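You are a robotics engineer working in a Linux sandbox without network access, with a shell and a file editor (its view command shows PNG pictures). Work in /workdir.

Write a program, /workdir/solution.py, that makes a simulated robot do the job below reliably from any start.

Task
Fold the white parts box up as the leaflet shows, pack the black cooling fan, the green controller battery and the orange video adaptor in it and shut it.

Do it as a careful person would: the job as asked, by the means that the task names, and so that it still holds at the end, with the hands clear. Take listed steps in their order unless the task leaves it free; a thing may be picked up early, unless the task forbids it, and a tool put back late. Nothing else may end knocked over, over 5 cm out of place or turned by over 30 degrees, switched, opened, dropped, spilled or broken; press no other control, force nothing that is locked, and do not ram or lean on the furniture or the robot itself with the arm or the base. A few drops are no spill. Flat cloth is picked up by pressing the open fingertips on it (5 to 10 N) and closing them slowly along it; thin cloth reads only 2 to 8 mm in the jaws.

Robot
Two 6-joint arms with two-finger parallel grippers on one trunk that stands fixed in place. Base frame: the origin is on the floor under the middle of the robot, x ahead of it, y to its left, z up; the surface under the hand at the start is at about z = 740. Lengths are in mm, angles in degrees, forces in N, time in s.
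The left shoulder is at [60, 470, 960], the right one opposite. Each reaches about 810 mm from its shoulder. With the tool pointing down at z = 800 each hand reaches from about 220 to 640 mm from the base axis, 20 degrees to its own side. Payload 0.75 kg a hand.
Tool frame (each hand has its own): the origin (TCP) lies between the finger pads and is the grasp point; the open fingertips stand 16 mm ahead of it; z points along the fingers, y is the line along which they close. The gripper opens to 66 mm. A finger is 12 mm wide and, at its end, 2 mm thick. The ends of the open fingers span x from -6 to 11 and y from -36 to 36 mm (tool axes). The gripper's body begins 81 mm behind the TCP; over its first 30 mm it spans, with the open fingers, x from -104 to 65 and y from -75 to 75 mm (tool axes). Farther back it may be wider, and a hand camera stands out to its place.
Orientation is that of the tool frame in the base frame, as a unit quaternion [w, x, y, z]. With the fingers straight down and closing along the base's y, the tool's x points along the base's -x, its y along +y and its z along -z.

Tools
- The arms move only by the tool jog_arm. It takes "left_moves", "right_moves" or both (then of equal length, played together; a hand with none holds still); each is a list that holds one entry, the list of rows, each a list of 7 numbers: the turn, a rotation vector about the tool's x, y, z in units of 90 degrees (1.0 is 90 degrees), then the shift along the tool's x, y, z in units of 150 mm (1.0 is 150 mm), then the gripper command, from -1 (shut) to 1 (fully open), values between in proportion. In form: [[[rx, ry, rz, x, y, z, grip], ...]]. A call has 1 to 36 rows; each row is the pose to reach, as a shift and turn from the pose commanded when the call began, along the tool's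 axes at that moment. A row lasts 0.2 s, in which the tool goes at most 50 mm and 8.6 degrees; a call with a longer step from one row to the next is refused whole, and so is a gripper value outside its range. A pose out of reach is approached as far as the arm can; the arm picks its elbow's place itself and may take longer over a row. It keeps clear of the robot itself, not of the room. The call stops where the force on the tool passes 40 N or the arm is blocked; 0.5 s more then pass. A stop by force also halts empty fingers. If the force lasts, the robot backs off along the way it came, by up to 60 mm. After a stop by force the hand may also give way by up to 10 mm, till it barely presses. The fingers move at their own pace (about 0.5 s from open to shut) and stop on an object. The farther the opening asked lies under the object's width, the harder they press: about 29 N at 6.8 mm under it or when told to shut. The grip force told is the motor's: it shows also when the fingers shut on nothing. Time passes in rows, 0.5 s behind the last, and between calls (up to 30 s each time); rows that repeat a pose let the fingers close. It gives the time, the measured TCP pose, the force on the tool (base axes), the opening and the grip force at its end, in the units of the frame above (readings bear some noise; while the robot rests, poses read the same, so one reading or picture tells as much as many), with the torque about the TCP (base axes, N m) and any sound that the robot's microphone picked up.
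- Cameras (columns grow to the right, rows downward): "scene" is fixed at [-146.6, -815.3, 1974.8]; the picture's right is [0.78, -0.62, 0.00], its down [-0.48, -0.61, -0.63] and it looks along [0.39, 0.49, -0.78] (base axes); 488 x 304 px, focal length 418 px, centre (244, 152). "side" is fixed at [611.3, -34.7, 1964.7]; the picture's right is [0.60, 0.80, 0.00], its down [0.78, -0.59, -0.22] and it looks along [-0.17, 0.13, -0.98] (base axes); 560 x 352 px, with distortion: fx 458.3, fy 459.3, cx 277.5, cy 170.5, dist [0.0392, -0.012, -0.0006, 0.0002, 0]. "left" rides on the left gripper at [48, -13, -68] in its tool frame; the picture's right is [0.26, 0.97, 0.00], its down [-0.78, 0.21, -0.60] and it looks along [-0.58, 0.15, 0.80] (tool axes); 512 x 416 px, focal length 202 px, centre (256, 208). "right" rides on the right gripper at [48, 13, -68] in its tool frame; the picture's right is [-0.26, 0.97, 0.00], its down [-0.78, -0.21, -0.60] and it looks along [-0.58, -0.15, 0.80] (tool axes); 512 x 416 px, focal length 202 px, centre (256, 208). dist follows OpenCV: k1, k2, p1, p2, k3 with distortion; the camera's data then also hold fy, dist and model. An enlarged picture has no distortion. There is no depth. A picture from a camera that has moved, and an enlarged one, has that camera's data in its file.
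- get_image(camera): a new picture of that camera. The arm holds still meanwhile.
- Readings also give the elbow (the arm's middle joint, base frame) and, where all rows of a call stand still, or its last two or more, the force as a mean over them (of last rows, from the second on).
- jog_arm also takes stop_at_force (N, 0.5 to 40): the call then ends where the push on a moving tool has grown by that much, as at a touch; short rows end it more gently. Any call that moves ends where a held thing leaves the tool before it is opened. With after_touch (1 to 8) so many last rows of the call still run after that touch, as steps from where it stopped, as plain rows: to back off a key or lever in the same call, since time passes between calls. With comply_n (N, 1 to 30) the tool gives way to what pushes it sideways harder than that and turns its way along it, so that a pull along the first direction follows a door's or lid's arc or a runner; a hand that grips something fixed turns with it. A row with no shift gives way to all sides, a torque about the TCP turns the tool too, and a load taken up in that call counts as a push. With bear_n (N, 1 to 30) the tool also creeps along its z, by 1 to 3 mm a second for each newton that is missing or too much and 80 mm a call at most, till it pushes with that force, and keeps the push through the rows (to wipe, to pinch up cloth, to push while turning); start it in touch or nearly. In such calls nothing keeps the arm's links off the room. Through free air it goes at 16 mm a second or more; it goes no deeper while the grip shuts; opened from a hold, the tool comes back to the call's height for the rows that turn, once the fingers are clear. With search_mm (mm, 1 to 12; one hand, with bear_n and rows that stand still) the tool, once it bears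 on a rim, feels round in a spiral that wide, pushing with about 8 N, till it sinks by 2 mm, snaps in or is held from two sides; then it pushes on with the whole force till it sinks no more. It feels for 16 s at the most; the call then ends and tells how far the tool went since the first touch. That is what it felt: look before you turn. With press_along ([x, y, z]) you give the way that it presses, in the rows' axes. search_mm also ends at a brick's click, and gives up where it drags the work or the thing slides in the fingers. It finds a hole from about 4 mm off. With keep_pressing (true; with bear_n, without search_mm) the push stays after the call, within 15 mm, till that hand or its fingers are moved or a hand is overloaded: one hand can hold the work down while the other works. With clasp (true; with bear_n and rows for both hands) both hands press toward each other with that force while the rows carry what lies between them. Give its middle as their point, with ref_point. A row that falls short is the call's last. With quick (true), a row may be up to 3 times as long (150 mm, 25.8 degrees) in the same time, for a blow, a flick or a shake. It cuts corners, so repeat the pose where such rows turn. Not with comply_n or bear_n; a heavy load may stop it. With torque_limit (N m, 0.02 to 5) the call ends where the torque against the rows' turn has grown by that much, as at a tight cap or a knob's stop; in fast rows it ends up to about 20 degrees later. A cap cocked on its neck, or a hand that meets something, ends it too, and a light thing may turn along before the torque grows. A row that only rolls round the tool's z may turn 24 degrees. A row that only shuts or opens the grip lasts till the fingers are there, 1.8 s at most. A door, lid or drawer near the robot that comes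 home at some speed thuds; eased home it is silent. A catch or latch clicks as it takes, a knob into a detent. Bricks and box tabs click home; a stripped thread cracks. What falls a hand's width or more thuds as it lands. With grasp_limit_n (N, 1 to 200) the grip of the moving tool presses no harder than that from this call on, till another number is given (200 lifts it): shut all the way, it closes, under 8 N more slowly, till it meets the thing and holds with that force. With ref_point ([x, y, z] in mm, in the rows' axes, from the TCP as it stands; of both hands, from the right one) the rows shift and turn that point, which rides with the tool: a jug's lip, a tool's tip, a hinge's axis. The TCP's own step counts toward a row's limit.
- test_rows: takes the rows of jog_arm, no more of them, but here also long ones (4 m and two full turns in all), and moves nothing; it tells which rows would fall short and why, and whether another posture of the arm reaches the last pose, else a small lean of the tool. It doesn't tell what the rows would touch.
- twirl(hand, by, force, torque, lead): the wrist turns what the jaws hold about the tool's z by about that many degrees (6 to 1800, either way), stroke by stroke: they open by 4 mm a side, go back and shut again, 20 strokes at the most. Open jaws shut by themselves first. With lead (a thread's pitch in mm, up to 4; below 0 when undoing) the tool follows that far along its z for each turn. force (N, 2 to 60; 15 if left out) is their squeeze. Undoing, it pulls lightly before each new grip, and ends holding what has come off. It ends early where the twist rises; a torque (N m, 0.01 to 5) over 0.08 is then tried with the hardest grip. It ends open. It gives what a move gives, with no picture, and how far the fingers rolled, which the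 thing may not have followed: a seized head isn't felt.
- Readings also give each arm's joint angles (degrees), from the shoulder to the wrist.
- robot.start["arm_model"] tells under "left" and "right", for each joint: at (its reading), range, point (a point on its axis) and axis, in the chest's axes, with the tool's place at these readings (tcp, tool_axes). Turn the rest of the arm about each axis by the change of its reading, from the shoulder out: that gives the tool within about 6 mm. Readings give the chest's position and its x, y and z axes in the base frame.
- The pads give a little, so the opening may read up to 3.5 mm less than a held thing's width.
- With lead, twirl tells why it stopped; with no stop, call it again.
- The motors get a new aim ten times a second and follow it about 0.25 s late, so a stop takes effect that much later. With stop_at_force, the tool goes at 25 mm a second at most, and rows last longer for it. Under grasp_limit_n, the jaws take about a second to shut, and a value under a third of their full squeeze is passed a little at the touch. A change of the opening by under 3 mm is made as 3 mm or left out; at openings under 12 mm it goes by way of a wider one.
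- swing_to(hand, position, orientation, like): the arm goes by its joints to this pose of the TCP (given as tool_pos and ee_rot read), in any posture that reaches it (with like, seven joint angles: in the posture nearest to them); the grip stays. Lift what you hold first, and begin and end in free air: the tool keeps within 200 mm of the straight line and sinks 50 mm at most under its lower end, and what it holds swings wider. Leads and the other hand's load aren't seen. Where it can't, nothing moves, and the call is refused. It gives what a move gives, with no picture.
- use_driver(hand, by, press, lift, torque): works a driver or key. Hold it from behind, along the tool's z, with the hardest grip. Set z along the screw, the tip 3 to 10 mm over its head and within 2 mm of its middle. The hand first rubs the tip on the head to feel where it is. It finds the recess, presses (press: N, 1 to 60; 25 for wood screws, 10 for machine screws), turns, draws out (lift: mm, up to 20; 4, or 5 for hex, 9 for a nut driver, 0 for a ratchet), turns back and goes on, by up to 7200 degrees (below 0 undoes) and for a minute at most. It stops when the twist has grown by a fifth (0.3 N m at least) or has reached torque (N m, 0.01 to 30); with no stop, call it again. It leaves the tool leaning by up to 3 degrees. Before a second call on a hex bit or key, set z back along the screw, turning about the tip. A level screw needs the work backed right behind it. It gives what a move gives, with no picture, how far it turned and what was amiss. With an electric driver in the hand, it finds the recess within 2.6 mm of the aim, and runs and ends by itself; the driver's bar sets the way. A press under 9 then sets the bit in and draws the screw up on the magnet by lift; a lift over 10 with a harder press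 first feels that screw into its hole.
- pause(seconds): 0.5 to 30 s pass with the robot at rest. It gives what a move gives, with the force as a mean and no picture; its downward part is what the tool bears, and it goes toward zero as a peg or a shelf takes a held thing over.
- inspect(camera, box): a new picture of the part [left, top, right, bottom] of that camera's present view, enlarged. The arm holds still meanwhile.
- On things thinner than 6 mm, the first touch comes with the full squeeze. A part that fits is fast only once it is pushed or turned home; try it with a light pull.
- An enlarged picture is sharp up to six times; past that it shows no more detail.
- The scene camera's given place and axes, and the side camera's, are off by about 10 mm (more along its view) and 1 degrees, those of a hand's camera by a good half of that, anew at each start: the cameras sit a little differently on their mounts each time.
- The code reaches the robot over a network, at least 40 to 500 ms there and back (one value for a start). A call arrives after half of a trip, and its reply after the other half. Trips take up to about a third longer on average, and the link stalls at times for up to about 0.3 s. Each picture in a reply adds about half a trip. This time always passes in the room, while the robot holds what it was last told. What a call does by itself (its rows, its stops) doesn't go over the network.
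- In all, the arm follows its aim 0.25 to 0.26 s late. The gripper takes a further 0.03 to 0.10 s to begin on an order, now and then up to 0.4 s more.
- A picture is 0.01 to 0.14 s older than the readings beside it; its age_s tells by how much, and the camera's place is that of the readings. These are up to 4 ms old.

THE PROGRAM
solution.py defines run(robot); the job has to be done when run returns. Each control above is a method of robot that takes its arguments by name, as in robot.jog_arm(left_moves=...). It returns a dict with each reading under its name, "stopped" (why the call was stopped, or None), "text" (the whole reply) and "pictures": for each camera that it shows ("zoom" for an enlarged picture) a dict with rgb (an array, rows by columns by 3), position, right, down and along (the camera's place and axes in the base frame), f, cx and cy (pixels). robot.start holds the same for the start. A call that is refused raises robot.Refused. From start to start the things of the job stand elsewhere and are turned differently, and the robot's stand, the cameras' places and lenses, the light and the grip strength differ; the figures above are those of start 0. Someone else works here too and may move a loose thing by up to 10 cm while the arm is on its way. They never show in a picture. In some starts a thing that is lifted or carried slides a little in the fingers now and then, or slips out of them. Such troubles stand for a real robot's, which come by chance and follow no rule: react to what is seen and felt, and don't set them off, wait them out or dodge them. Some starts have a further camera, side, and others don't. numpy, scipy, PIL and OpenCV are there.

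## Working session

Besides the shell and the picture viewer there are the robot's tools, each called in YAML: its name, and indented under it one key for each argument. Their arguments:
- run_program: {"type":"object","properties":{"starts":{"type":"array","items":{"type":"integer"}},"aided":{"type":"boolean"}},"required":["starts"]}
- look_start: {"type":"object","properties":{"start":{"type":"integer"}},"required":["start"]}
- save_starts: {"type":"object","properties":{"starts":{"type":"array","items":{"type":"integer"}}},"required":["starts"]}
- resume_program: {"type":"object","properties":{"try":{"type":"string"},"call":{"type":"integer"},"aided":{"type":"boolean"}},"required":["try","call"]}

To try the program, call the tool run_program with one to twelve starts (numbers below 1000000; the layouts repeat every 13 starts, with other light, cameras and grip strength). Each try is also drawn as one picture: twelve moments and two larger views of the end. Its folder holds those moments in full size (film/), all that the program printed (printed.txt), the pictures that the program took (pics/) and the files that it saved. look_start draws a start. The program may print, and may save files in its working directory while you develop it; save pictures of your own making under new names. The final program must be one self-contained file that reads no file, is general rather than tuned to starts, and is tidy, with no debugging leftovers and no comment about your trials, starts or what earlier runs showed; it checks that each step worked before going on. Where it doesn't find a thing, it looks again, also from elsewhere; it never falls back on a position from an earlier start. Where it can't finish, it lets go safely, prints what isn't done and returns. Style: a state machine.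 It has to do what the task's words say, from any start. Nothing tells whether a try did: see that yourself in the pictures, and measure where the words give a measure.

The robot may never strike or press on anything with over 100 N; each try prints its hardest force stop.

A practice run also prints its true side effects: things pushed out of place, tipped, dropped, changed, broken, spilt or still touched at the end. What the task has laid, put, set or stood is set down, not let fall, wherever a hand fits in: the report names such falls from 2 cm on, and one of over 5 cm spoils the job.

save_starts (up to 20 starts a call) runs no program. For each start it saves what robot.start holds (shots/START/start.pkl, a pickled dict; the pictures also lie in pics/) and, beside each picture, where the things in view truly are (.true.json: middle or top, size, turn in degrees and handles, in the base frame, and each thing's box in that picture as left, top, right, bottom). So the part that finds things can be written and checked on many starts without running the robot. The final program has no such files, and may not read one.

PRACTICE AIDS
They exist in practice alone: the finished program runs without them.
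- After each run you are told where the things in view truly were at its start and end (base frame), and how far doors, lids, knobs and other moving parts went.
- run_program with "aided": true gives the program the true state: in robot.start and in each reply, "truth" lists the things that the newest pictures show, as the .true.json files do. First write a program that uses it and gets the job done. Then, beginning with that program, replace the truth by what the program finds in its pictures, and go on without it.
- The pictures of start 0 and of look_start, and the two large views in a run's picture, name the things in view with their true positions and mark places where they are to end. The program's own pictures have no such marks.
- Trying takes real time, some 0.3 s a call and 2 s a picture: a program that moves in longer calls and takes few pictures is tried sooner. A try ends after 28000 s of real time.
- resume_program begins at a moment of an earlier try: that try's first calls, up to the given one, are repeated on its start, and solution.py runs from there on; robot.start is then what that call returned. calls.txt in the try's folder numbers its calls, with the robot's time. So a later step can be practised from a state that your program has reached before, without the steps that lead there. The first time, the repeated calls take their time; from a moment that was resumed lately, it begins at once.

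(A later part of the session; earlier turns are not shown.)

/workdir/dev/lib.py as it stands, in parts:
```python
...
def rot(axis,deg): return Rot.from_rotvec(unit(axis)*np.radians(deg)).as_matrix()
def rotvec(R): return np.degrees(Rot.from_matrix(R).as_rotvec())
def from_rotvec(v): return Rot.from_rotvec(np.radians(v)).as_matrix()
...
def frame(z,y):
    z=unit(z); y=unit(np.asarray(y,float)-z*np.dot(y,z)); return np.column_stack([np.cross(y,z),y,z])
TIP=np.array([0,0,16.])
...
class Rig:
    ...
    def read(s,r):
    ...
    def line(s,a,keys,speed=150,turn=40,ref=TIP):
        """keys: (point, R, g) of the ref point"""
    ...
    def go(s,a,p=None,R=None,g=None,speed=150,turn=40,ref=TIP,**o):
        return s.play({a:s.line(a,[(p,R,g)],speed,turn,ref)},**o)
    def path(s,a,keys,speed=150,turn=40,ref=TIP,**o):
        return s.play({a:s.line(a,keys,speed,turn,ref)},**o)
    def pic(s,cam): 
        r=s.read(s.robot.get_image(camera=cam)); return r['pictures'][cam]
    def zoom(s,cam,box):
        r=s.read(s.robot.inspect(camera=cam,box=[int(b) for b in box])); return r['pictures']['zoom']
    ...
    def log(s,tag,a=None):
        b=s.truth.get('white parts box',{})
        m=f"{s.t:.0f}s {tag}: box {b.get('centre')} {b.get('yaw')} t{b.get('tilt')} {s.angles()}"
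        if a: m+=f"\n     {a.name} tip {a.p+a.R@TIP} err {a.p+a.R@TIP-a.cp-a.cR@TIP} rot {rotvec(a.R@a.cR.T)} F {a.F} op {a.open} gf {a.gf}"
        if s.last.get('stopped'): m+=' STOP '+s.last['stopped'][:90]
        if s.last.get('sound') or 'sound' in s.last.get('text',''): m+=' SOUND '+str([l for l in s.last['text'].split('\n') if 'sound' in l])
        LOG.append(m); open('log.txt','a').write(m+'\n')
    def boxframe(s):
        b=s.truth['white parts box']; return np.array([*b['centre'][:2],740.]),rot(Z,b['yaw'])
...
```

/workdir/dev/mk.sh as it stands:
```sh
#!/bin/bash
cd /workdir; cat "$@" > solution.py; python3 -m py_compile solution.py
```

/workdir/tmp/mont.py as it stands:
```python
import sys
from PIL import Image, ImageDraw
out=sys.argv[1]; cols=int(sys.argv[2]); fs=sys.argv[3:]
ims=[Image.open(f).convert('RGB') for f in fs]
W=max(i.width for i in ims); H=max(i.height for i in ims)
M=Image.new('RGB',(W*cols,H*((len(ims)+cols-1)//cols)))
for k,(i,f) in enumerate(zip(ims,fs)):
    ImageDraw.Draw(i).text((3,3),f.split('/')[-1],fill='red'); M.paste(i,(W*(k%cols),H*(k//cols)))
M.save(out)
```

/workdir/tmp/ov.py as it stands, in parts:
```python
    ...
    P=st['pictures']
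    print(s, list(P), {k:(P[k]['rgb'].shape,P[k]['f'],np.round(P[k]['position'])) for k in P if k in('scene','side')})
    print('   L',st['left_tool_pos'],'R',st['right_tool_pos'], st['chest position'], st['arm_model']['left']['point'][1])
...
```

run_program:
  starts: [1]
  aided: true

```text
start 1: the program ran to its end; ended at 32 s after 26 calls; force stops 0; side effects: none; picture: runs/005_start1/film.png
truly, at the start (base frame, mm): white parts box middle [445.0, 85.0, 741.0], turned 8.0 degrees; black cooling fan middle [330.0, -191.0, 748.0], turned -58.0 degrees; white parts box inside top [445.0, 86.0, 743.0], turned 8.0 degrees; green controller battery middle [455.0, -177.0, 748.0], turned 96.0 degrees; orange video adaptor middle [597.0, -122.0, 748.0], turned -104.0 degrees; white parts box left side middle [337.0, 69.0, 741.0], turned to 0.0 degrees (shut 90.0, open 0.0); white parts box left back ear middle [323.0, 167.0, 741.0], turned to 0.0 degrees (shut 90.0, open 0.0); white parts box left front ear middle [351.0, -32.0, 741.0], turned to -0.0 degrees (shut 90.0, open 0.0); white parts box back wall middle [431.0, 183.0, 741.0], turned to -0.0 degrees (shut 90.0, open 0.0); white parts box front wall middle [459.0, -14.0, 741.0], turned to -0.0 degrees (shut 90.0, open 0.0); white parts box wall top middle [463.0, -39.0, 741.0], turned to -0.0 degrees (shut 90.0, open 0.0); white parts box left lid wing middle [319.0, 265.0, 741.0], turned to 0.0 degrees (shut 90.0, open 0.0); white parts box inner wall middle [466.0, -65.0, 741.0], turned to 0.0 degrees (shut 90.0, open 0.0); white parts box lid middle [418.0, 276.0, 741.0], turned to 0.0 degrees (shut 90.0, open 0.0); white parts box right side middle [553.0, 100.0, 741.0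], turned to 0.0 degrees (shut 90.0, open 0.0); white parts box right back ear middle [539.0, 198.0, 741.0], turned to 0.0 degrees (shut 90.0, open 0.0)
truly, at the end (base frame, mm): white parts box middle [445.0, 85.0, 741.0], turned 8.0 degrees; black cooling fan middle [330.0, -191.0, 748.0], turned -58.0 degrees; white parts box inside top [445.0, 86.0, 743.0], turned 8.0 degrees; green controller battery middle [455.0, -177.0, 748.0], turned 96.0 degrees; orange video adaptor middle [597.0, -122.0, 748.0], turned -104.0 degrees; white parts box left side middle [337.0, 69.0, 741.0], turned to 0.0 degrees (shut 90.0, open 0.0); white parts box left front ear middle [351.0, -32.0, 741.0], turned to -0.0 degrees (shut 90.0, open 0.0); white parts box front wall middle [459.0, -14.0, 741.0], turned to -0.0 degrees (shut 90.0, open 0.0); white parts box inner wall middle [466.0, -65.0, 741.0], turned to 0.0 degrees (shut 90.0, open 0.0); white parts box wall top middle [463.0, -39.0, 741.0], turned to -0.0 degrees (shut 90.0, open 0.0); white parts box back wall middle [431.0, 183.0, 741.0], turned to -0.0 degrees (shut 90.0, open 0.0); white parts box left back ear middle [323.0, 167.0, 741.0], turned to 0.0 degrees (shut 90.0, open 0.0); white parts box right side middle [553.0, 100.0, 741.0], turned to 0.0 degrees (shut 90.0, open 0.0); white parts box right front ear middle [567.0, -1.0, 741.0], turned to -0.0 degrees (shut 90.0, open 0.0); white parts box right back ear middle [539.0, 198.0, 741.0], turned to 0.0 degrees (shut 90.0, open 0.0); white parts box lid middle [418.0, 276.0, 741.0], turned to 0.0 degrees (shut 90.0, open 0.0)
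truly, parts that move: white parts box left side turns from 90 (shut) to 0 (open) degrees: 0 at the start, 0 to 0 on the way, 0 at the end; white parts box left back ear turns from 90 (shut) to 0 (open) degrees: 0 at the start, 0 to 0 on the way, 0 at the end; white parts box left front ear turns from 90 (shut) to 0 (open) degrees: -0 at the start, -0 to -0 on the way, -0 at the end; white parts box back wall turns from 90 (shut) to 0 (open) degrees: -0 at the start, -0 to -0 on the way, -0 at the end; white parts box front wall turns from 90 (shut) to 0 (open) degrees: -0 at the start, -0 to -0 on the way, -0 at the end; white parts box wall top turns from 90 (shut) to 0 (open) degrees: -0 at the start, -0 to -0 on the way, -0 at the end; white parts box left lid wing turns from 90 (shut) to 0 (open) degrees: 0 at the start, 0 to 0 on the way, 0 at the end; white parts box inner wall turns from 90 (shut) to 0 (open) degrees: 0 at the start, 0 to 0 on the way, 0 at the end
```

```bash
cd /workdir; ls runs/005_start1 runs/005_start1/pics | tr '\n' ' '; grep tip runs/005_start1/log.txt; python3 tmp/mont.py tmp/m.png 3 $(ls runs/005_start1/pics/*.png | tail -12)
```

```text
runs/005_start1: calls.txt film film.png log.txt pics printed.txt rec.pkl solution.py  runs/005_start1/pics: 000_left.json 000_left.png 000_right.json 000_right.png 000_scene.json 000_scene.png 000_side.json 000_side.png 001_left.json 001_left.png 003_left.json 003_left.png 005_left.json 005_left.png 007_left.json 007_left.png 010_left.json 010_left.png 013_left.json 013_left.png 015_left.json 015_left.png 018_left.json 018_left.png 020_zoom.json 020_zoom.png 021_side.json 021_side.png 025_right.json 025_right.png 028_right.json 028_right.png 031_right.json 031_right.png      left tip [329.2 148.4 944.8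] err [-0.8 -1.6 -5.2] rot [0.7 0.6 0.1] F [ 7.5 -8.3  0.5] op 66.1 gf 0.0
     left tip [379.2 118.2 886.6] err [-0.8 -1.8  6.6] rot [-0.4 -0.1  0.4] F [ 1.  -1.1  3.5] op 66.1 gf 0.1
     left tip [419.6 101.5 833. ] err [-0.4  1.5  3. ] rot [-0.1 -0.5  0.1] F [-8.5  9.1  0.1] op 66.1 gf 0.0
     left tip [399.2 198.2 844.7] err [-0.8 -1.8 -5.3] rot [ 0.4  1.  -0. ] F [ 8.5 -8.  -2.1] op 66.1 gf 0.0
     left tip [397.6 148.3 845.8] err [-2.4 -1.7 -4.2] rot [ 0.2  0.8 -0.7] F [10.  -5.2 -3.1] op 66.1 gf 0.1
     left tip [399.4  48.7 853.3] err [-0.6 -1.3  3.3] rot [-0.7 -0.2 -0. ] F [-2.5  4.4  1.5] op 66.1 gf 0.1
     left tip [319.  248.4 877.3] err [-1.  -1.6 -2.7] rot [ 0.1  0.6 -0.5] F [ 7.5 -6.7 -1.2] op 66.1 gf 0.0
     right tip [379.5 -90.8 901.2] err [-0.5 -0.8  1.2] rot [-0.4 -0.3  0.1] F [-7.1 -5.4  0.9] op 66.1 gf 0.0
```

View /workdir/tmp/m.png

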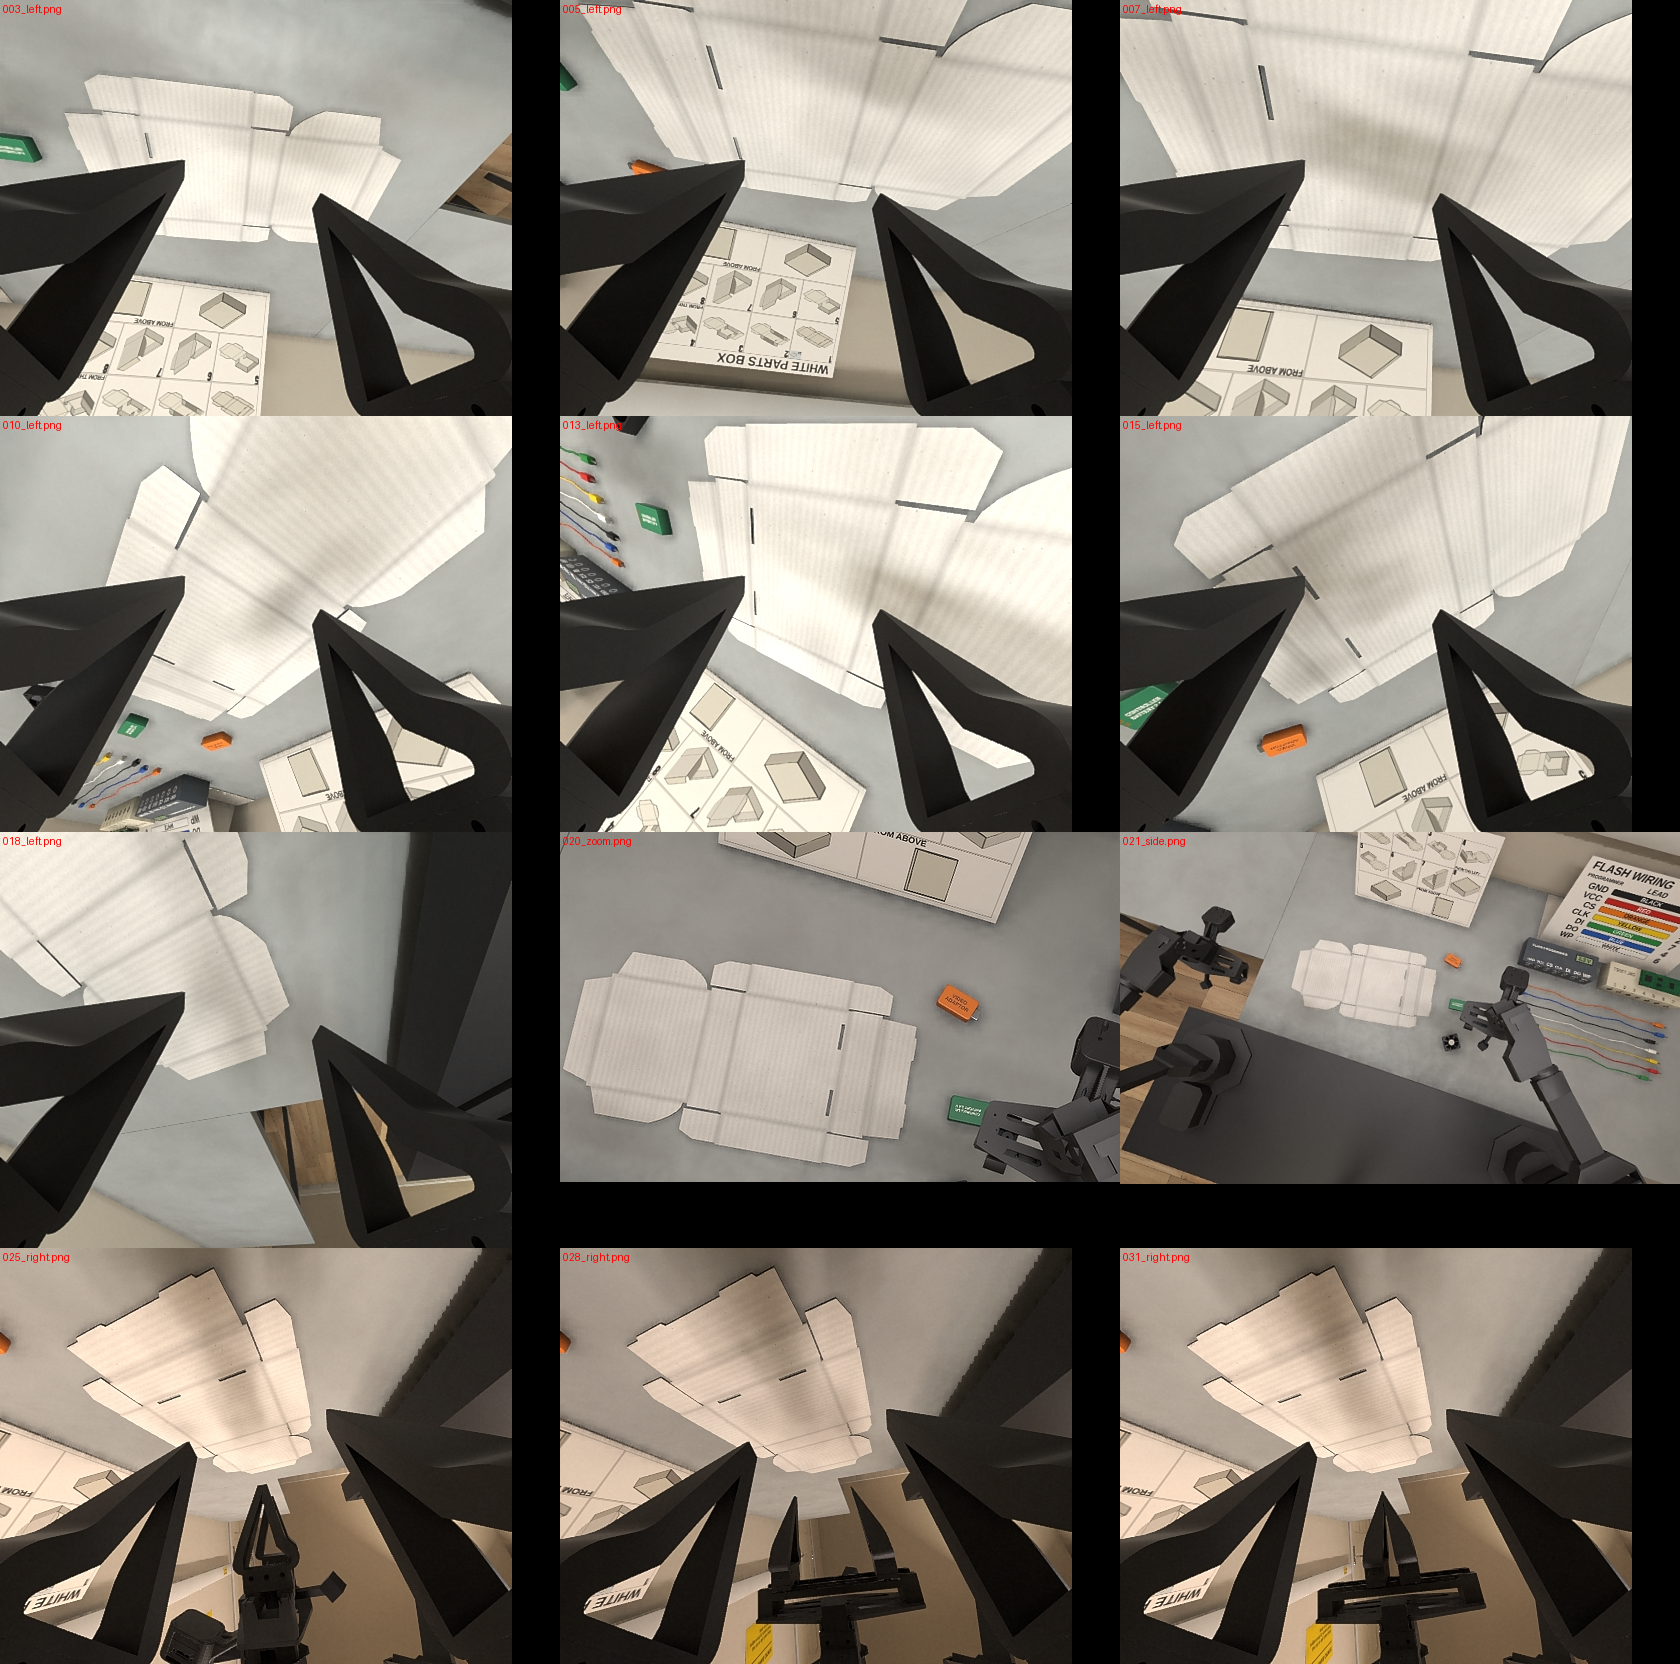

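```bash
cd /workdir; cat > tmp/rect.py <<'E'
import sys; sys.path.insert(0,'dev')
from lib import *
rec,z=pickle.load(open('runs/005_start1/rec.pkl','rb'))
P=z[0]
S=2.6
u,v=np.meshgrid(np.arange(-150,150,1/S),np.arange(-190,320,1/S),indexing='ij')
W=np.stack([u,v,np.full_like(u,3)],-1)@rot(Z,8).T+[445,85,740]
d=W-P['position']; a=d@P['along']
mx=P['cx']+P['f']*(d@P['right'])/a-.5; my=P['cy']+P['f']*(d@P['down'])/a-.5
im=cv2.remap(P['rgb'],mx.astype('f4'),my.astype('f4'),cv2.INTER_CUBIC)
cv2.imwrite('tmp/rect0.png',im[...,::-1])
im=np.clip((im.astype(float)-110)*2.2,0,255).astype('u1')
for k in range(-150,150,50): cv2.line(im,(0,int((k+150)*S)),(15,int((k+150)*S)),(255,0,0)); cv2.putText(im,str(k),(16,int((k+150)*S)+4),0,.4,(255,0,0))
for k in range(-150,320,50): cv2.line(im,(int((k+190)*S),0),(int((k+190)*S),15),(255,0,0)); cv2.putText(im,str(k),(int((k+190)*S),26),0,.4,(255,0,0))
cv2.imwrite('tmp/m.png',im[...,::-1])
E
python3 tmp/rect.py
```

```text
(no output)
```

View /workdir/tmp/m.png

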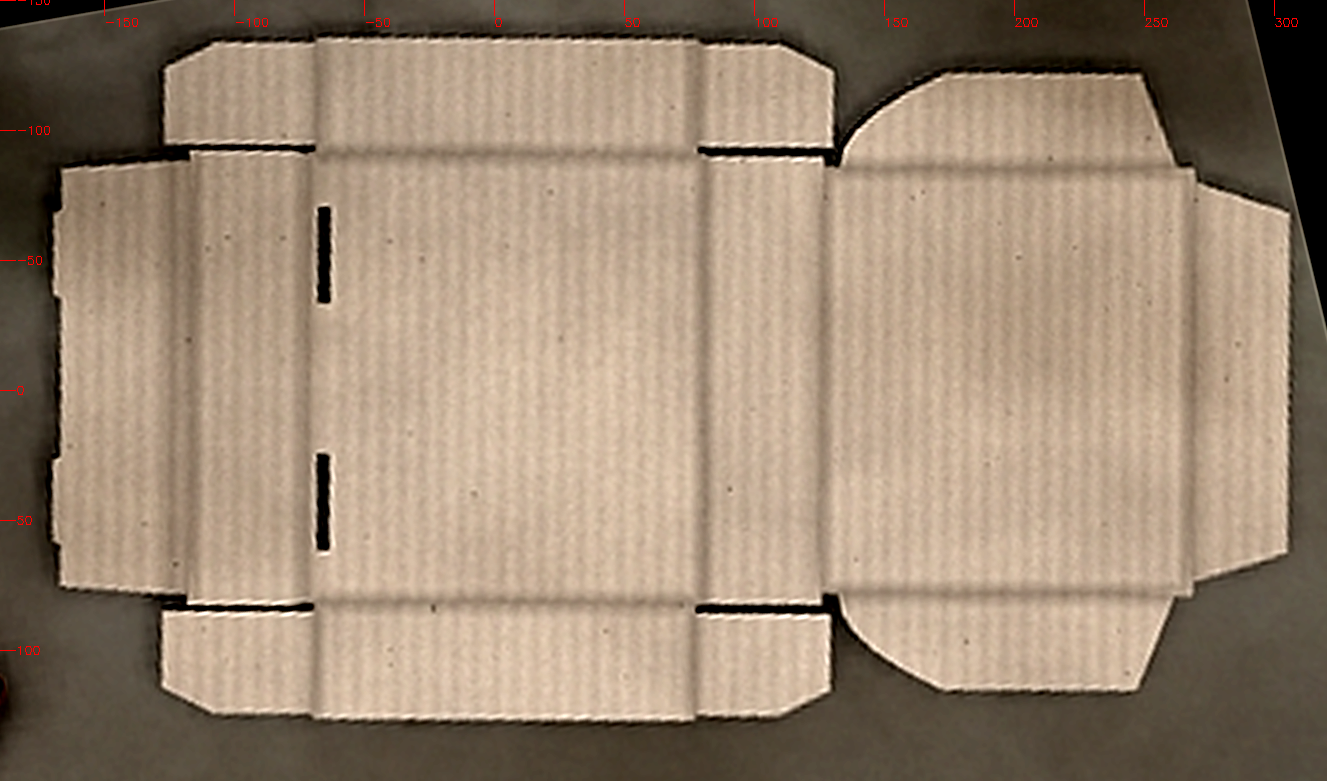

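```bash
cd /workdir; cat > dev/model.py <<'E'
CARD=2.8
def mirror(pts): return [(-u,v) for u,v in pts][::-1]
def sym(pts): return pts+mirror(pts)
SIDE=[(86.5,-73.2),(131,-73.2),(131,73.2),(86.5,73.2)]
FEAR=[(89,-73.2),(89,-131.3),(119,-131.3),(129,-113),(129,-73.2)]
BEAR=[(129,73.2),(129,106.5),(118,125.6),(89,125.6),(89,73.2)]
WING=[(81.7,129),(91,133.5),(100,142),(110,155),(118.8,169),(118.8,244),(81.7,257.3)]
# name: parent, point on the crease, axis, outline (flat, anticlockwise)
PANELS={
 'floor':(None,(0,0),(1,0),sym([(86.5,-76.6),(86.5,76.6)])),
 'side+':('floor',(86.5,0),(0,-1),SIDE),'side-':('floor',(-86.5,0),(0,1),mirror(SIDE)),
 'fear+':('side+',(0,-73.2),(-1,0),FEAR),'fear-':('side-',(0,-73.2),(-1,0),mirror(FEAR)),
 'bear+':('side+',(0,73.2),(1,0),BEAR),'bear-':('side-',(0,73.2),(1,0),mirror(BEAR)),
 'front':('floor',(0,-76.6),(-1,0),sym([(86.5,-121.7),(86.5,-76.6)])),
 'top':('front',(0,-121.7),(-1,0),sym([(83.5,-128.4),(83.5,-121.7)])),
 'inner':('top',(0,-128.4),(-1,0),sym([(31,-171),(31.5,-174),(64,-174),(64.5,-171),(80.4,-171),(83.5,-128.4)])),
 'back':('floor',(0,76.6),(1,0),sym([(86,76.6),(86,121.7)])),
 'lid':('back',(0,121.7),(1,0),sym([(81.7,121.7),(81.7,264.8)])),
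 'wing+':('lid',(81.7,0),(0,-1),WING),'wing-':('lid',(-81.7,0),(0,1),mirror(WING)),
 'flap':('lid',(0,264.8),(1,0),sym([(77,264.8),(65.5,301.3)])),
}
SLOTS=[[(s*29.7,-72.5),(s*66.5,-72.5),(s*66.5,-67.5),(s*29.7,-67.5)][::-s] for s in(1,-1)]
def panel_frames(ang):
    T={}
    for n,(par,pt,ax,_) in PANELS.items():
        if par is None: T[n]=(np.eye(3),np.zeros(3)); continue
        R=rot([*ax,0],ang.get(n,0.)); c=np.array([*pt,CARD/2]); Rp,tp=T[par]
        T[n]=(Rp@R,Rp@(c-R@c)+tp)
    return T
TRUE_NAME={'side+':'right side','side-':'left side','fear+':'right front ear','fear-':'left front ear','bear+':'right back ear','bear-':'left back ear','front':'front wall','top':'wall top','inner':'inner wall','back':'back wall','lid':'lid','wing+':'right lid wing','wing-':'left lid wing','flap':'lid flap'}
E
cat > tmp/pnp.py <<'E'
import sys; sys.path.insert(0,'dev')
from lib import *
exec(open('dev/model.py').read())
from scipy.ndimage import map_coordinates
from scipy.optimize import least_squares
def inside(poly,q):
    return cv2.pointPolygonTest(np.array(poly,'f4'),(float(q[0]),float(q[1])),False)>0
def samples(step=4):
    out=[]
    polys=[p[3] for p in PANELS.values()]
    for k,poly in enumerate(polys+SLOTS):
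        for a,b in zip(poly,poly[1:]+poly[:1]):
            a,b=np.array(a,float),np.array(b,float); L=np.linalg.norm(b-a); t=(b-a)/L; n=np.array([t[1],-t[0]])
            m=int(L//step)
            for i in range(m):
                q=a+t*L*(i+.5)/m
                if k<len(polys) and any(inside(p,q+n*.5) for p in polys): continue
                out.append([*q,*n])
    return np.array(out)
SM=samples()
def fit(pic,C,Rc,show=None):
    g=cv2.GaussianBlur(pic['rgb'].astype('f4').mean(2),(0,0),.7)
    dark=cv2.dilate((g<60).astype('u1'),np.ones((3,3)))
    dark=cv2.dilate(cv2.morphologyEx((g<70).astype('u1'),cv2.MORPH_OPEN,np.ones((7,7))),np.ones((7,7)))
    P=np.c_[SM[:,:2],np.full(len(SM),CARD)]; N=np.c_[SM[:,2:],np.zeros(len(SM))]; Tn=np.cross(Z,N)
    def pr(P,C,Rc):
        d=(P-C)@Rc; return d[:,:2]/d[:,2:]*pic['f']+[pic['cx']-.5,pic['cy']-.5]
    for rng in (20,20,12,8,5,3,2,2):
        q=pr(P,C,Rc); t=pr(P+Tn*.5,C,Rc)-q; t/=np.linalg.norm(t,axis=1)[:,None]; n=np.c_[t[:,1],-t[:,0]]
        n*=np.sign(((pr(P+N*.5,C,Rc)-q)*n).sum(1))[:,None]
        ok=(q[:,0]>3)&(q[:,0]<g.shape[1]-4)&(q[:,1]>3)&(q[:,1]<g.shape[0]-4)&((P-C)@Rc[:,2]>20)
        s=np.arange(-rng-1,rng+1.01,.25); pts=q[:,None]+n[:,None]*s[None,:,None]
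        v=map_coordinates(g,[pts[...,1],pts[...,0]],order=1,mode='nearest'); dk=map_coordinates(dark,[pts[...,1],pts[...,0]],order=0,mode='nearest')
        gr=(v[:,:-4]-v[:,4:])*(1-dk[:,2:-2]); j=gr.argmax(1); ok&=(gr.max(1)>6)&(j>0)&(j<gr.shape[1]-1)
        tgt=q+n*s[2:-2][j][:,None]
        f=lambda x:((pr(P[ok],C+x[:3],from_rotvec(x[3:])@Rc)-tgt[ok])*n[ok]).sum(1)
        r=least_squares(f,np.zeros(6),loss='cauchy',f_scale=max(.4,rng/4)); C=C+r.x[:3]; Rc=from_rotvec(r.x[3:])@Rc
    if show:
        im=cv2.resize(pic['rgb'],None,fx=2,fy=2)
        for p in (pr(P,C,Rc)[ok]+.5)*2: cv2.circle(im,(int(p[0]),int(p[1])),1,(255,0,0),-1)
        cv2.imwrite(show,im[...,::-1])
    return C,Rc,ok.sum(),np.median(np.abs(r.fun))
if __name__=='__main__':
    rec,z=pickle.load(open(sys.argv[1],'rb'))
    for i,r in enumerate(rec):
        b=r['truth']['white parts box']; o=np.array([*b['centre'][:2],740.]); B=rot(Z,b['yaw'])
        p=r['pic']; Rc=np.column_stack([p['right'],p['down'],p['along']]); U,_,V=np.linalg.svd(Rc); Rc=U@V
        C,R2,n,e=fit(p,B.T@(p['position']-o),B.T@Rc,f'tmp/f{i}.png')
        C=o+B@C; R2=B@R2; dR=R2@Rc.T
        tip=r['p']+r['R']@TIP; tip2=C+dR@(tip-p['position'])
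        print(i,n,round(e,2),'cam',C-p['position'],'rot',rotvec(dR),'tip',tip2-tip,'| tool axes rot',r['R'].T@rotvec(dR),'tip',r['R'].T@(tip2-tip),r['q'], r['R'].T@(p['position']-r['p']))
E
python3 tmp/pnp.py runs/005_start1/rec.pkl
```

```text
0 436 0.25 cam [-6.6  0.9  0.6] rot [-1.   0.3 -0.9] tip [-6.9 -1.4  0. ] | tool axes rot [1.  0.3 0.9] tip [ 6.9 -1.4  0. ] [53.6 24.8  0.  72.3  0.1 83.8 53.3] [ 47.  -13.7 -68.3]
1 377 0.25 cam [-6.6  1.   1.2] rot [-1.1  0.2 -0.9] tip [-6.7 -1.3  0.8] | tool axes rot [1.1 0.2 0.9] tip [ 6.7 -1.2 -0.7] [50.  14.4  0.  90.1  0.1 76.4 50.1] [ 47.1 -12.7 -67.5]
2 308 0.24 cam [-7.2  0.4 -0.3] rot [-0.7  0.4 -1.1] tip [-7.5 -1.7 -1. ] | tool axes rot [1.1 0.5 0.7] tip [ 7.4 -1.7 -1.6] [ 55.   20.    0.   96.1 -20.2  53.5  66. ] [ 46.5 -13.4 -67.4]
3 212 0.25 cam [-6.6  0.7  0.5] rot [-1.   0.1 -0.9] tip [-6.6 -1.5  0.2] | tool axes rot [1.  0.2 0.9] tip [ 6.6 -1.5 -0.2] [45.8 38.6  0.  72.6 -0.2 68.4 45.9] [ 46.7 -13.8 -68.1]
4 284 0.24 cam [-2.3  4.4  0. ] rot [-0.5 -0.2 -0.9] tip [-2.5  3.1  0.5] | tool axes rot [ 0.1 -0.6  0.9] tip [ 4.  -0.6 -0.4] [ 38.6  24.3   0.   95.4   0.2  61.3 -21.6] [ 46.7 -12.5 -67.8]
5 342 0.25 cam [-4.5  2.8  0.2] rot [-0.4 -0.5 -0.5] tip [-4.   1.9  0.8] | tool axes rot [ 0.4 -0.2  0.7] tip [ 4.   1.2 -1.6] [ 32.2  21.7   0.  106.2  38.9  43.1   4.8] [ 46.8 -13.2 -67.1]
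6 355 0.25 cam [-5.   1.4  0.8] rot [-0.8  0.6 -1. ] tip [-5.6 -0.6  0.1] | tool axes rot [ 0.8 -0.2  1.2] tip [ 4.6 -3.2 -0.3] [ 55.5  68.3   0.   13.9 -11.8 113.4  22.2] [ 46.6 -12.8 -67.1]
7 189 0.25 cam [-4.1 -3.8  2.4] rot [-1.3 -0.1 -0.7] tip [-3.3 -5.8  1.4] | tool axes rot [0.8 1.  0.7] tip [ 6.7 -0.1 -1.4] [ 40.3   5.6   0.  116.5   0.4  58.3  99.5] [ 47.4 -12.8 -67.9]
```

```bash
cd /workdir; cat > dev/e2.py <<'E'
def run(robot):
    g=Rig(robot); L,R=g.L,g.R
    o,B=g.boxframe(); U,V=B[:,0],B[:,1]
    W=lambda u,v,z:o+B@np.array([u,v,z],float)
    g.go(R,(330,-300,1000))
    # tool y along +U (inwards for the left side); finger A at +y
    D=frame(-Z,U); 
    ax=np.cross(Z,U)   # +ve turn tips the body inwards
    R0=rot(ax,-5)@D
    g.go(L,W(-106,0,40),R0,g=66); g.log('above',L); g.pic('left')
    g.go(L,W(-106,0,-15),stop_at_force=6); g.log('touch',L)
    tip=L.p+L.R@TIP
    g.go(L,L.cp+L.cR@TIP-Z*8); g.log('press',L); g.pic('left')
    g.path(L,[(None,None,x) for x in (62,58,54,50,47,47)]); g.log('closed',L); g.pic('left')
    A=np.array([0,23.,16]); a=L.cp+L.cR@A
    for k,(th,op) in enumerate([(10,46),(20,45),(35,43),(45,42)]):
        g.go(L,a,rot(ax,th)@D,g=op,ref=A,turn=15); g.log(f'turn {th}',L); 
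        if k in(1,3): g.pic('left'); g.zoom('scene',[190,110,370,230])
    g.go(L,g=66); g.go(L); g.log('open',L); g.pic('left')
    g.go(L,L.cp+L.cR@TIP+Z*60); g.log('up',L); g.zoom('scene',[190,110,370,230]); g.log('up',L)
E
dev/mk.sh dev/lib.py dev/e2.py
cat > tmp/last.sh <<'E'
#!/bin/bash
# last.sh [cols] [n]  : log + montage of the newest run
cd /workdir; d=$(ls -d runs/* | tail -1); echo $d; cat $d/log.txt; tail -${3:-5} $d/printed.txt | cut -c1-300
python3 tmp/mont.py tmp/m.png ${1:-3} $(ls $d/pics/*.png | grep -v /000_ | tail -${2:-9})
E
chmod +x tmp/last.sh
```

```text
(no output)
```

run_program:
  starts: [1]
  aided: true

```text
start 1: the program ran to its end; ended at 22 s after 21 calls; force stops 0; side effects: none; picture: runs/006_start1/film.png
truly, at the start (base frame, mm): white parts box middle [445.0, 85.0, 741.0], turned 8.0 degrees; black cooling fan middle [330.0, -191.0, 748.0], turned -58.0 degrees; white parts box inside top [445.0, 86.0, 743.0], turned 8.0 degrees; green controller battery middle [455.0, -177.0, 748.0], turned 96.0 degrees; orange video adaptor middle [597.0, -122.0, 748.0], turned -104.0 degrees; white parts box left side middle [337.0, 69.0, 741.0], turned to 0.0 degrees (shut 90.0, open 0.0); white parts box left back ear middle [323.0, 167.0, 741.0], turned to 0.0 degrees (shut 90.0, open 0.0); white parts box left front ear middle [351.0, -32.0, 741.0], turned to -0.0 degrees (shut 90.0, open 0.0); white parts box back wall middle [431.0, 183.0, 741.0], turned to -0.0 degrees (shut 90.0, open 0.0); white parts box front wall middle [459.0, -14.0, 741.0], turned to -0.0 degrees (shut 90.0, open 0.0); white parts box wall top middle [463.0, -39.0, 741.0], turned to -0.0 degrees (shut 90.0, open 0.0);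 white parts box left lid wing middle [319.0, 265.0, 741.0], turned to 0.0 degrees (shut 90.0, open 0.0); white parts box inner wall middle [466.0, -65.0, 741.0], turned to 0.0 degrees (shut 90.0, open 0.0); white parts box lid middle [418.0, 276.0, 741.0], turned to 0.0 degrees (shut 90.0, open 0.0); white parts box right side middle [553.0, 100.0, 741.0], turned to 0.0 degrees (shut 90.0, open 0.0); white parts box right back ear middle [539.0, 198.0, 741.0], turned to 0.0 degrees (shut 90.0, open 0.0)
truly, at the end (base frame, mm): white parts box middle [451.0, 84.0, 742.0], turned 8.0 degrees; black cooling fan middle [330.0, -191.0, 748.0], turned -58.0 degrees; white parts box inside top [450.0, 85.0, 743.0], turned 8.0 degrees; green controller battery middle [455.0, -177.0, 748.0], turned 96.0 degrees; orange video adaptor middle [597.0, -122.0, 748.0], turned -104.0 degrees; white parts box left side middle [343.0, 68.0, 742.0], turned to 0.2 degrees (shut 90.0, open 0.0); white parts box left back ear middle [328.0, 165.0, 742.0], turned to 0.3 degrees (shut 90.0, open 0.0); white parts box left front ear middle [358.0, -33.0, 742.0], turned to 0.3 degrees (shut 90.0, open 0.0); white parts box front wall middle [465.0, -15.0, 742.0], turned to 0.2 degrees (shut 90.0, open 0.0); white parts box back wall middle [436.0, 182.0, 742.0], turned to 0.0 degrees (shut 90.0, open 0.0); white parts box wall top middle [469.0, -40.0, 742.0], turned to 0.0 degrees (shut 90.0, open 0.0); white parts box inner wall middle [473.0, -65.0, 742.0], turned to -0.0 degrees (shut 90.0, open 0.0); white parts box left lid wing middle [324.0, 263.0, 742.0], turned to 0.0 degrees (shut 90.0, open 0.0); white parts box right side middle [559.0, 100.0, 741.0], turned to -0.0 degrees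 (shut 90.0, open 0.0); white parts box lid middle [422.0, 275.0, 742.0], turned to -0.0 degrees (shut 90.0, open 0.0); white parts box right back ear middle [544.0, 197.0, 742.0], turned to 0.0 degrees (shut 90.0, open 0.0)
truly, parts that move: white parts box left side turns from 90 (shut) to 0 (open) degrees: 0 at the start, 0 to 0.2 on the way, 0.2 at the end; white parts box left back ear turns from 90 (shut) to 0 (open) degrees: 0 at the start, 0 to 0.3 on the way, 0.3 at the end; white parts box left front ear turns from 90 (shut) to 0 (open) degrees: -0 at the start, -0 to 0.3 on the way, 0.3 at the end; white parts box back wall turns from 90 (shut) to 0 (open) degrees: -0 at the start, -0 to 0.1 on the way, 0 at the end; white parts box front wall turns from 90 (shut) to 0 (open) degrees: -0 at the start, -0 to 0.2 on the way, 0.2 at the end; white parts box wall top turns from 90 (shut) to 0 (open) degrees: -0 at the start, -0 to -0 on the way, 0 at the end; white parts box left lid wing turns from 90 (shut) to 0 (open) degrees: 0 at the start, 0 to 0 on the way, 0 at the end; white parts box inner wall turns from 90 (shut) to 0 (open) degrees: 0 at the start, 0 to 0 on the way, -0 at the end
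```

```bash
/workdir/tmp/last.sh
```

```text
runs/006_start1
4s above: box [445.0, 85.0, 741.0] 8.0 t0 {}
     left tip [342.6  69.1 786.7] err [ 2.6 -1.2  6.7] rot [-0.5 -0.2  0.7] F [ 0.3 -1.3  4.2] op 66.1 gf 0.0
7s touch: box [445.0, 85.0, 741.0] 8.0 t0 {}
     left tip [342.4  68.1 744.4] err [ 2.3 -2.1  0. ] rot [-0.6 -0.3 -0.3] F [-2.   0.9 -0.1] op 66.1 gf 0.1 STOP stopped in row 2 (left hand): the force on the tool changed by as much as was asked; the c
8s press: box [445.0, 85.0, 741.0] 8.0 t0 {}
     left tip [342.5  68.  744.4] err [ 2.4 -2.2  8. ] rot [-0.6 -0.3 -0.3] F [-6.5  9.7 11.6] op 66.1 gf 0.2
10s closed: box [445.0, 85.0, 741.0] 8.0 t0 {}
     left tip [338.5  65.5 743.3] err [-1.6 -4.7  6.9] rot [-0.5 -0.3 -0.9] F [-5.9  7.2 11.8] op 47.5 gf 2.0
12s turn 10: box [447.0, 84.0, 741.0] 8.0 t0 {}
     left tip [340.9  64.6 747.9] err [ 0.6 -5.7  5.6] rot [-1.3 -0.9 -0.4] F [-7.4  8.2  6.4] op 46.6 gf 0.1
14s turn 20: box [447.0, 85.0, 741.0] 8.0 t0 {}
     left tip [341.6  64.7 752.4] err [ 0.2 -5.7  6.1] rot [-0.9 -1.1 -0.2] F [-8.   8.6  5.6] op 46.6 gf 0.0
16s turn 35: box [446.0, 84.0, 741.0] 8.0 t0 {}
     left tip [344.9  65.1 758.1] err [ 0.9 -5.7  6.5] rot [-1.2 -0.9 -0.3] F [-10.    8.6   5.4] op 43.2 gf 0.0
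18s turn 45: box [446.0, 84.0, 741.0] 8.0 t0 {}
     left tip [348.2  65.1 761.5] err [ 1.6 -6.   6.9] rot [-1.1 -0.6 -0.2] F [-13.9  11.2   9. ] op 42.8 gf 0.1
21s open: box [451.0, 82.0, 741.0] 9.0 t0 {}
     left tip [345.9  62.2 769. ] err [-0.7 -9.  14.3] rot [-1.2 -0.2  0.1] F [ 1.3 -1.1  7.6] op 64.4 gf 0.0
22s up: box [451.0, 84.0, 742.0] 8.0 t0 {}
     left tip [348.6  70.2 802.9] err [  2.   -1.  -11.7] rot [0.1 0.6 0.1] F [ 12.4 -11.3  -5.5] op 66.1 gf 0.0
22s up: box [451.0, 84.0, 742.0] 8.0 t0 {}
     left tip [348.6  70.2 802.9] err [  2.   -1.  -11.7] rot [0.1 0.6 0.1] F [ 12.4 -11.3  -5.5] op 66.1 gf 0.0
```

View /workdir/tmp/m.png

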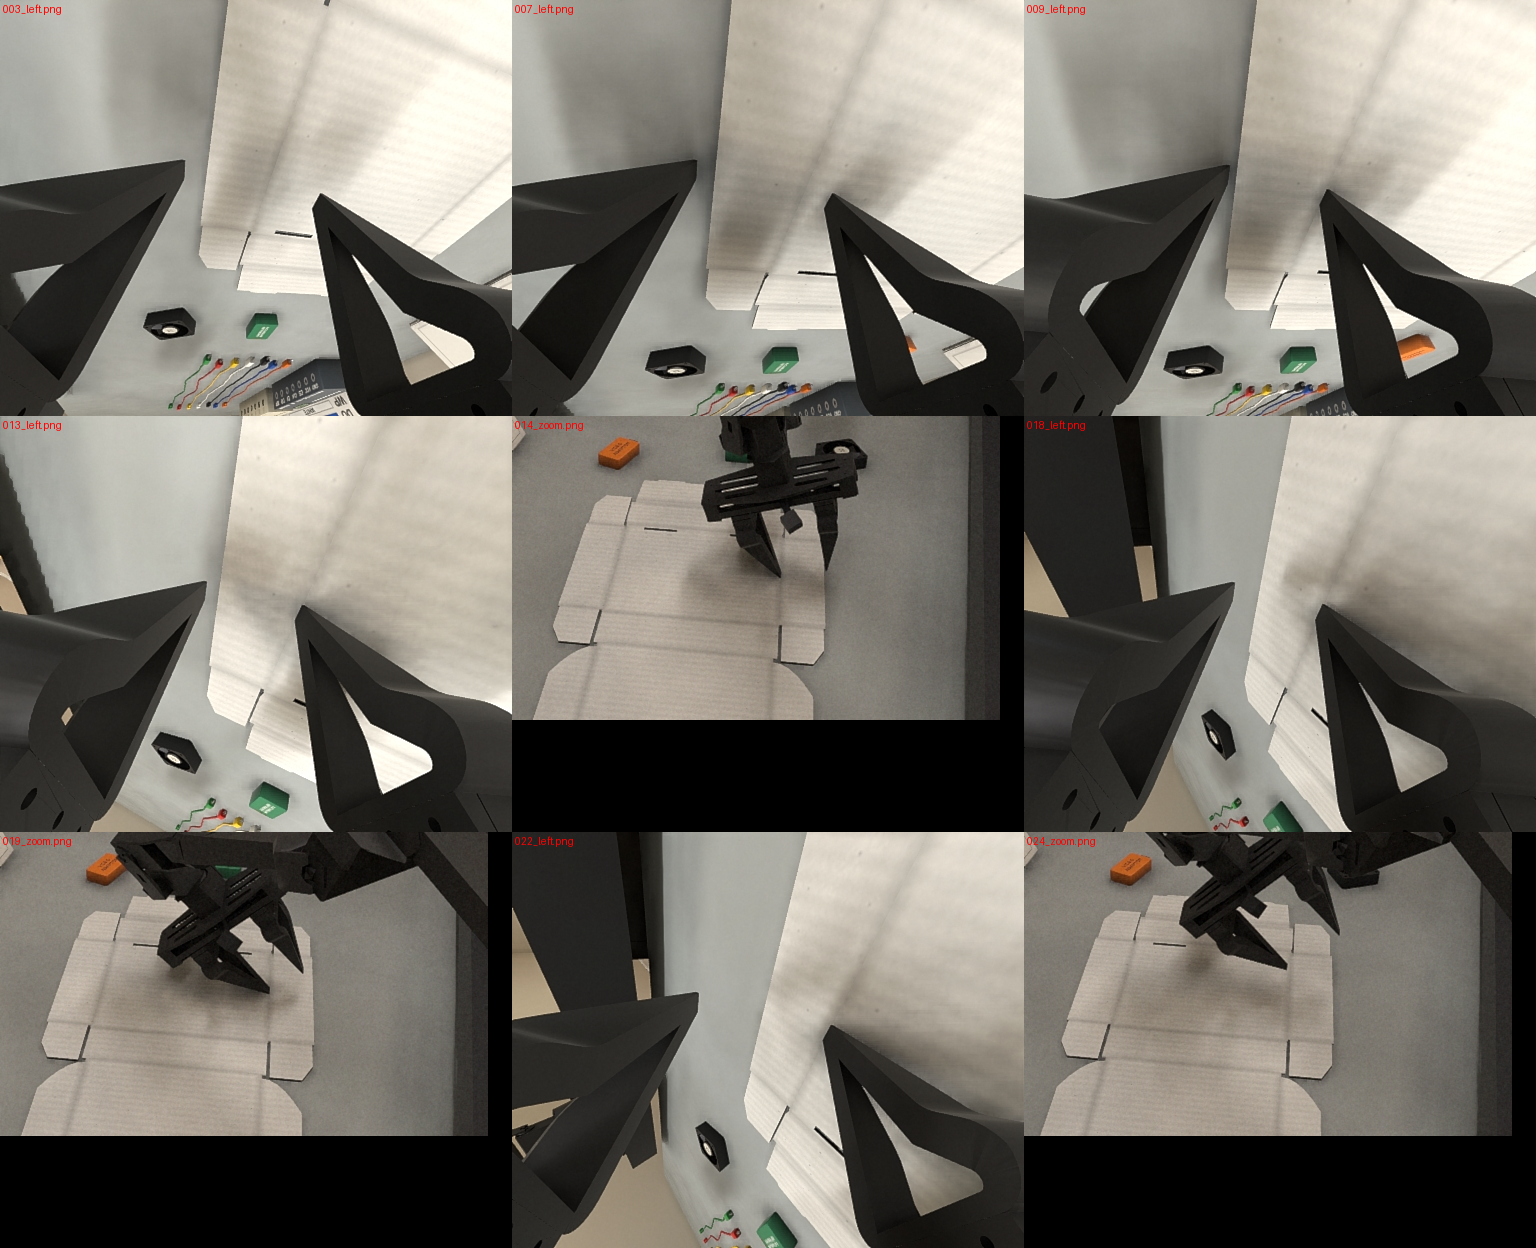

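```bash
cd /workdir; cat > tmp/mont.py <<'E'
import sys,os
from PIL import Image, ImageDraw
out=sys.argv[1]; cols=int(sys.argv[2]); fs=sys.argv[3:]
ims=[Image.open(f).convert('RGB') for f in fs]
w=int(os.environ.get('W',380))
ims=[i.resize((w,int(i.height*w/i.width)),Image.LANCZOS) for i in ims]
rows=[ims[i:i+cols] for i in range(0,len(ims),cols)]
M=Image.new('RGB',(w*cols,sum(max(i.height for i in r) for r in rows))); y=0;k=0
for r in rows:
    for j,i in enumerate(r):
        ImageDraw.Draw(i).text((3,3),fs[k].split('/')[-1][:-4],fill='red'); M.paste(i,(w*j,y)); k+=1
    y+=max(i.height for i in r)
M.save(out)
E
cat > dev/e2.py <<'E'
def run(robot):
    g=Rig(robot); L,R=g.L,g.R
    o,B=g.boxframe(); U,V=B[:,0],B[:,1]
    W=lambda u,v,z:o+B@np.array([u,v,z],float)
    g.go(R,(330,-300,1000))
    D=frame(-Z,U); 
    ax=np.cross(Z,U)   # +ve turn tips the body inwards
    R0=rot(ax,-4)@D
    zm=lambda:g.zoom('left',[150,110,360,260])
    g.go(L,W(-106,0,40),R0,g=66); g.log('above',L)
    g.go(L,W(-106,0,-15),stop_at_force=6); g.log('touch',L)
    g.go(L,L.cp+L.cR@TIP-Z*4+U*14,speed=20); g.log('push',L); zm()
    g.go(L,L.cp+L.cR@TIP-Z*6,rot(ax,-2)@D,speed=20); g.log('press',L); zm()
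    g.path(L,[(None,None,x) for x in (62,58,58,58)]); g.log('closed',L); zm()
    A=np.array([0,29.,16]); a=L.cp+L.cR@A
    for k,(th,op) in enumerate([(3,55),(10,52),(20,49),(35,46)]):
        g.go(L,a,rot(ax,th)@D,g=op,ref=A,turn=15); g.log(f'turn {th}',L); zm()
    g.go(L,g=66); g.go(L); g.log('open',L); zm()
    g.go(L,L.cp+L.cR@TIP+Z*60); g.zoom('scene',[190,110,370,230]); g.log('up',L)
E
dev/mk.sh dev/lib.py dev/e2.py
```

```text
(no output)
```

run_program:
  starts: [1]
  aided: true

```text
start 1: the program ran to its end; ended at 23 s after 22 calls; force stops 0; side effects: none; picture: runs/007_start1/film.png
truly, at the start (base frame, mm): white parts box middle [445.0, 85.0, 741.0], turned 8.0 degrees; black cooling fan middle [330.0, -191.0, 748.0], turned -58.0 degrees; white parts box inside top [445.0, 86.0, 743.0], turned 8.0 degrees; green controller battery middle [455.0, -177.0, 748.0], turned 96.0 degrees; orange video adaptor middle [597.0, -122.0, 748.0], turned -104.0 degrees; white parts box left side middle [337.0, 69.0, 741.0], turned to 0.0 degrees (shut 90.0, open 0.0); white parts box left back ear middle [323.0, 167.0, 741.0], turned to 0.0 degrees (shut 90.0, open 0.0); white parts box left front ear middle [351.0, -32.0, 741.0], turned to -0.0 degrees (shut 90.0, open 0.0); white parts box back wall middle [431.0, 183.0, 741.0], turned to -0.0 degrees (shut 90.0, open 0.0); white parts box front wall middle [459.0, -14.0, 741.0], turned to -0.0 degrees (shut 90.0, open 0.0); white parts box wall top middle [463.0, -39.0, 741.0], turned to -0.0 degrees (shut 90.0, open 0.0); white parts box left lid wing middle [319.0, 265.0, 741.0], turned to 0.0 degrees (shut 90.0, open 0.0); white parts box inner wall middle [466.0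, -65.0, 741.0], turned to 0.0 degrees (shut 90.0, open 0.0); white parts box lid middle [418.0, 276.0, 741.0], turned to 0.0 degrees (shut 90.0, open 0.0); white parts box right side middle [553.0, 100.0, 741.0], turned to 0.0 degrees (shut 90.0, open 0.0); white parts box right back ear middle [539.0, 198.0, 741.0], turned to 0.0 degrees (shut 90.0, open 0.0)
truly, at the end (base frame, mm): white parts box middle [456.0, 83.0, 741.0], turned 10.0 degrees; black cooling fan middle [330.0, -191.0, 748.0], turned -58.0 degrees; white parts box inside top [455.0, 85.0, 743.0], turned 10.0 degrees; green controller battery middle [455.0, -177.0, 748.0], turned 96.0 degrees; orange video adaptor middle [597.0, -122.0, 748.0], turned -104.0 degrees; white parts box left side middle [348.0, 65.0, 742.0], turned to 0.1 degrees (shut 90.0, open 0.0); white parts box left back ear middle [332.0, 162.0, 742.0], turned to 0.2 degrees (shut 90.0, open 0.0); white parts box left front ear middle [365.0, -36.0, 742.0], turned to 0.0 degrees (shut 90.0, open 0.0); white parts box back wall middle [439.0, 181.0, 742.0], turned to 0.0 degrees (shut 90.0, open 0.0); white parts box front wall middle [472.0, -15.0, 742.0], turned to 0.3 degrees (shut 90.0, open 0.0); white parts box wall top middle [477.0, -40.0, 742.0], turned to -0.0 degrees (shut 90.0, open 0.0); white parts box inner wall middle [481.0, -65.0, 742.0], turned to -0.0 degrees (shut 90.0, open 0.0); white parts box left lid wing middle [325.0, 260.0, 742.0], turned to 0.0 degrees (shut 90.0, open 0.0); white parts box right side middle [563.0, 102.0, 741.0], turned to 0.0 degrees (shut 90.0, open 0.0); white parts box lid middle [423.0, 274.0, 742.0], turned to -0.0 degrees (shut 90.0, open 0.0); white parts box right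 back ear middle [546.0, 199.0, 742.0], turned to 0.3 degrees (shut 90.0, open 0.0)
truly, parts that move: white parts box left side turns from 90 (shut) to 0 (open) degrees: 0 at the start, 0 to 12.4 on the way, 0.1 at the end; white parts box left back ear turns from 90 (shut) to 0 (open) degrees: 0 at the start, 0 to 0.2 on the way, 0.2 at the end; white parts box left front ear turns from 90 (shut) to 0 (open) degrees: -0 at the start, -0 to -0 on the way, 0 at the end; white parts box back wall turns from 90 (shut) to 0 (open) degrees: -0 at the start, -0 to -0 on the way, 0 at the end; white parts box front wall turns from 90 (shut) to 0 (open) degrees: -0 at the start, -0 to 0.3 on the way, 0.3 at the end; white parts box wall top turns from 90 (shut) to 0 (open) degrees: -0 at the start, -0 to -0 on the way, -0 at the end; white parts box left lid wing turns from 90 (shut) to 0 (open) degrees: 0 at the start, 0 to 0 on the way, 0 at the end; white parts box inner wall turns from 90 (shut) to 0 (open) degrees: 0 at the start, 0 to 0 on the way, -0 at the end
```

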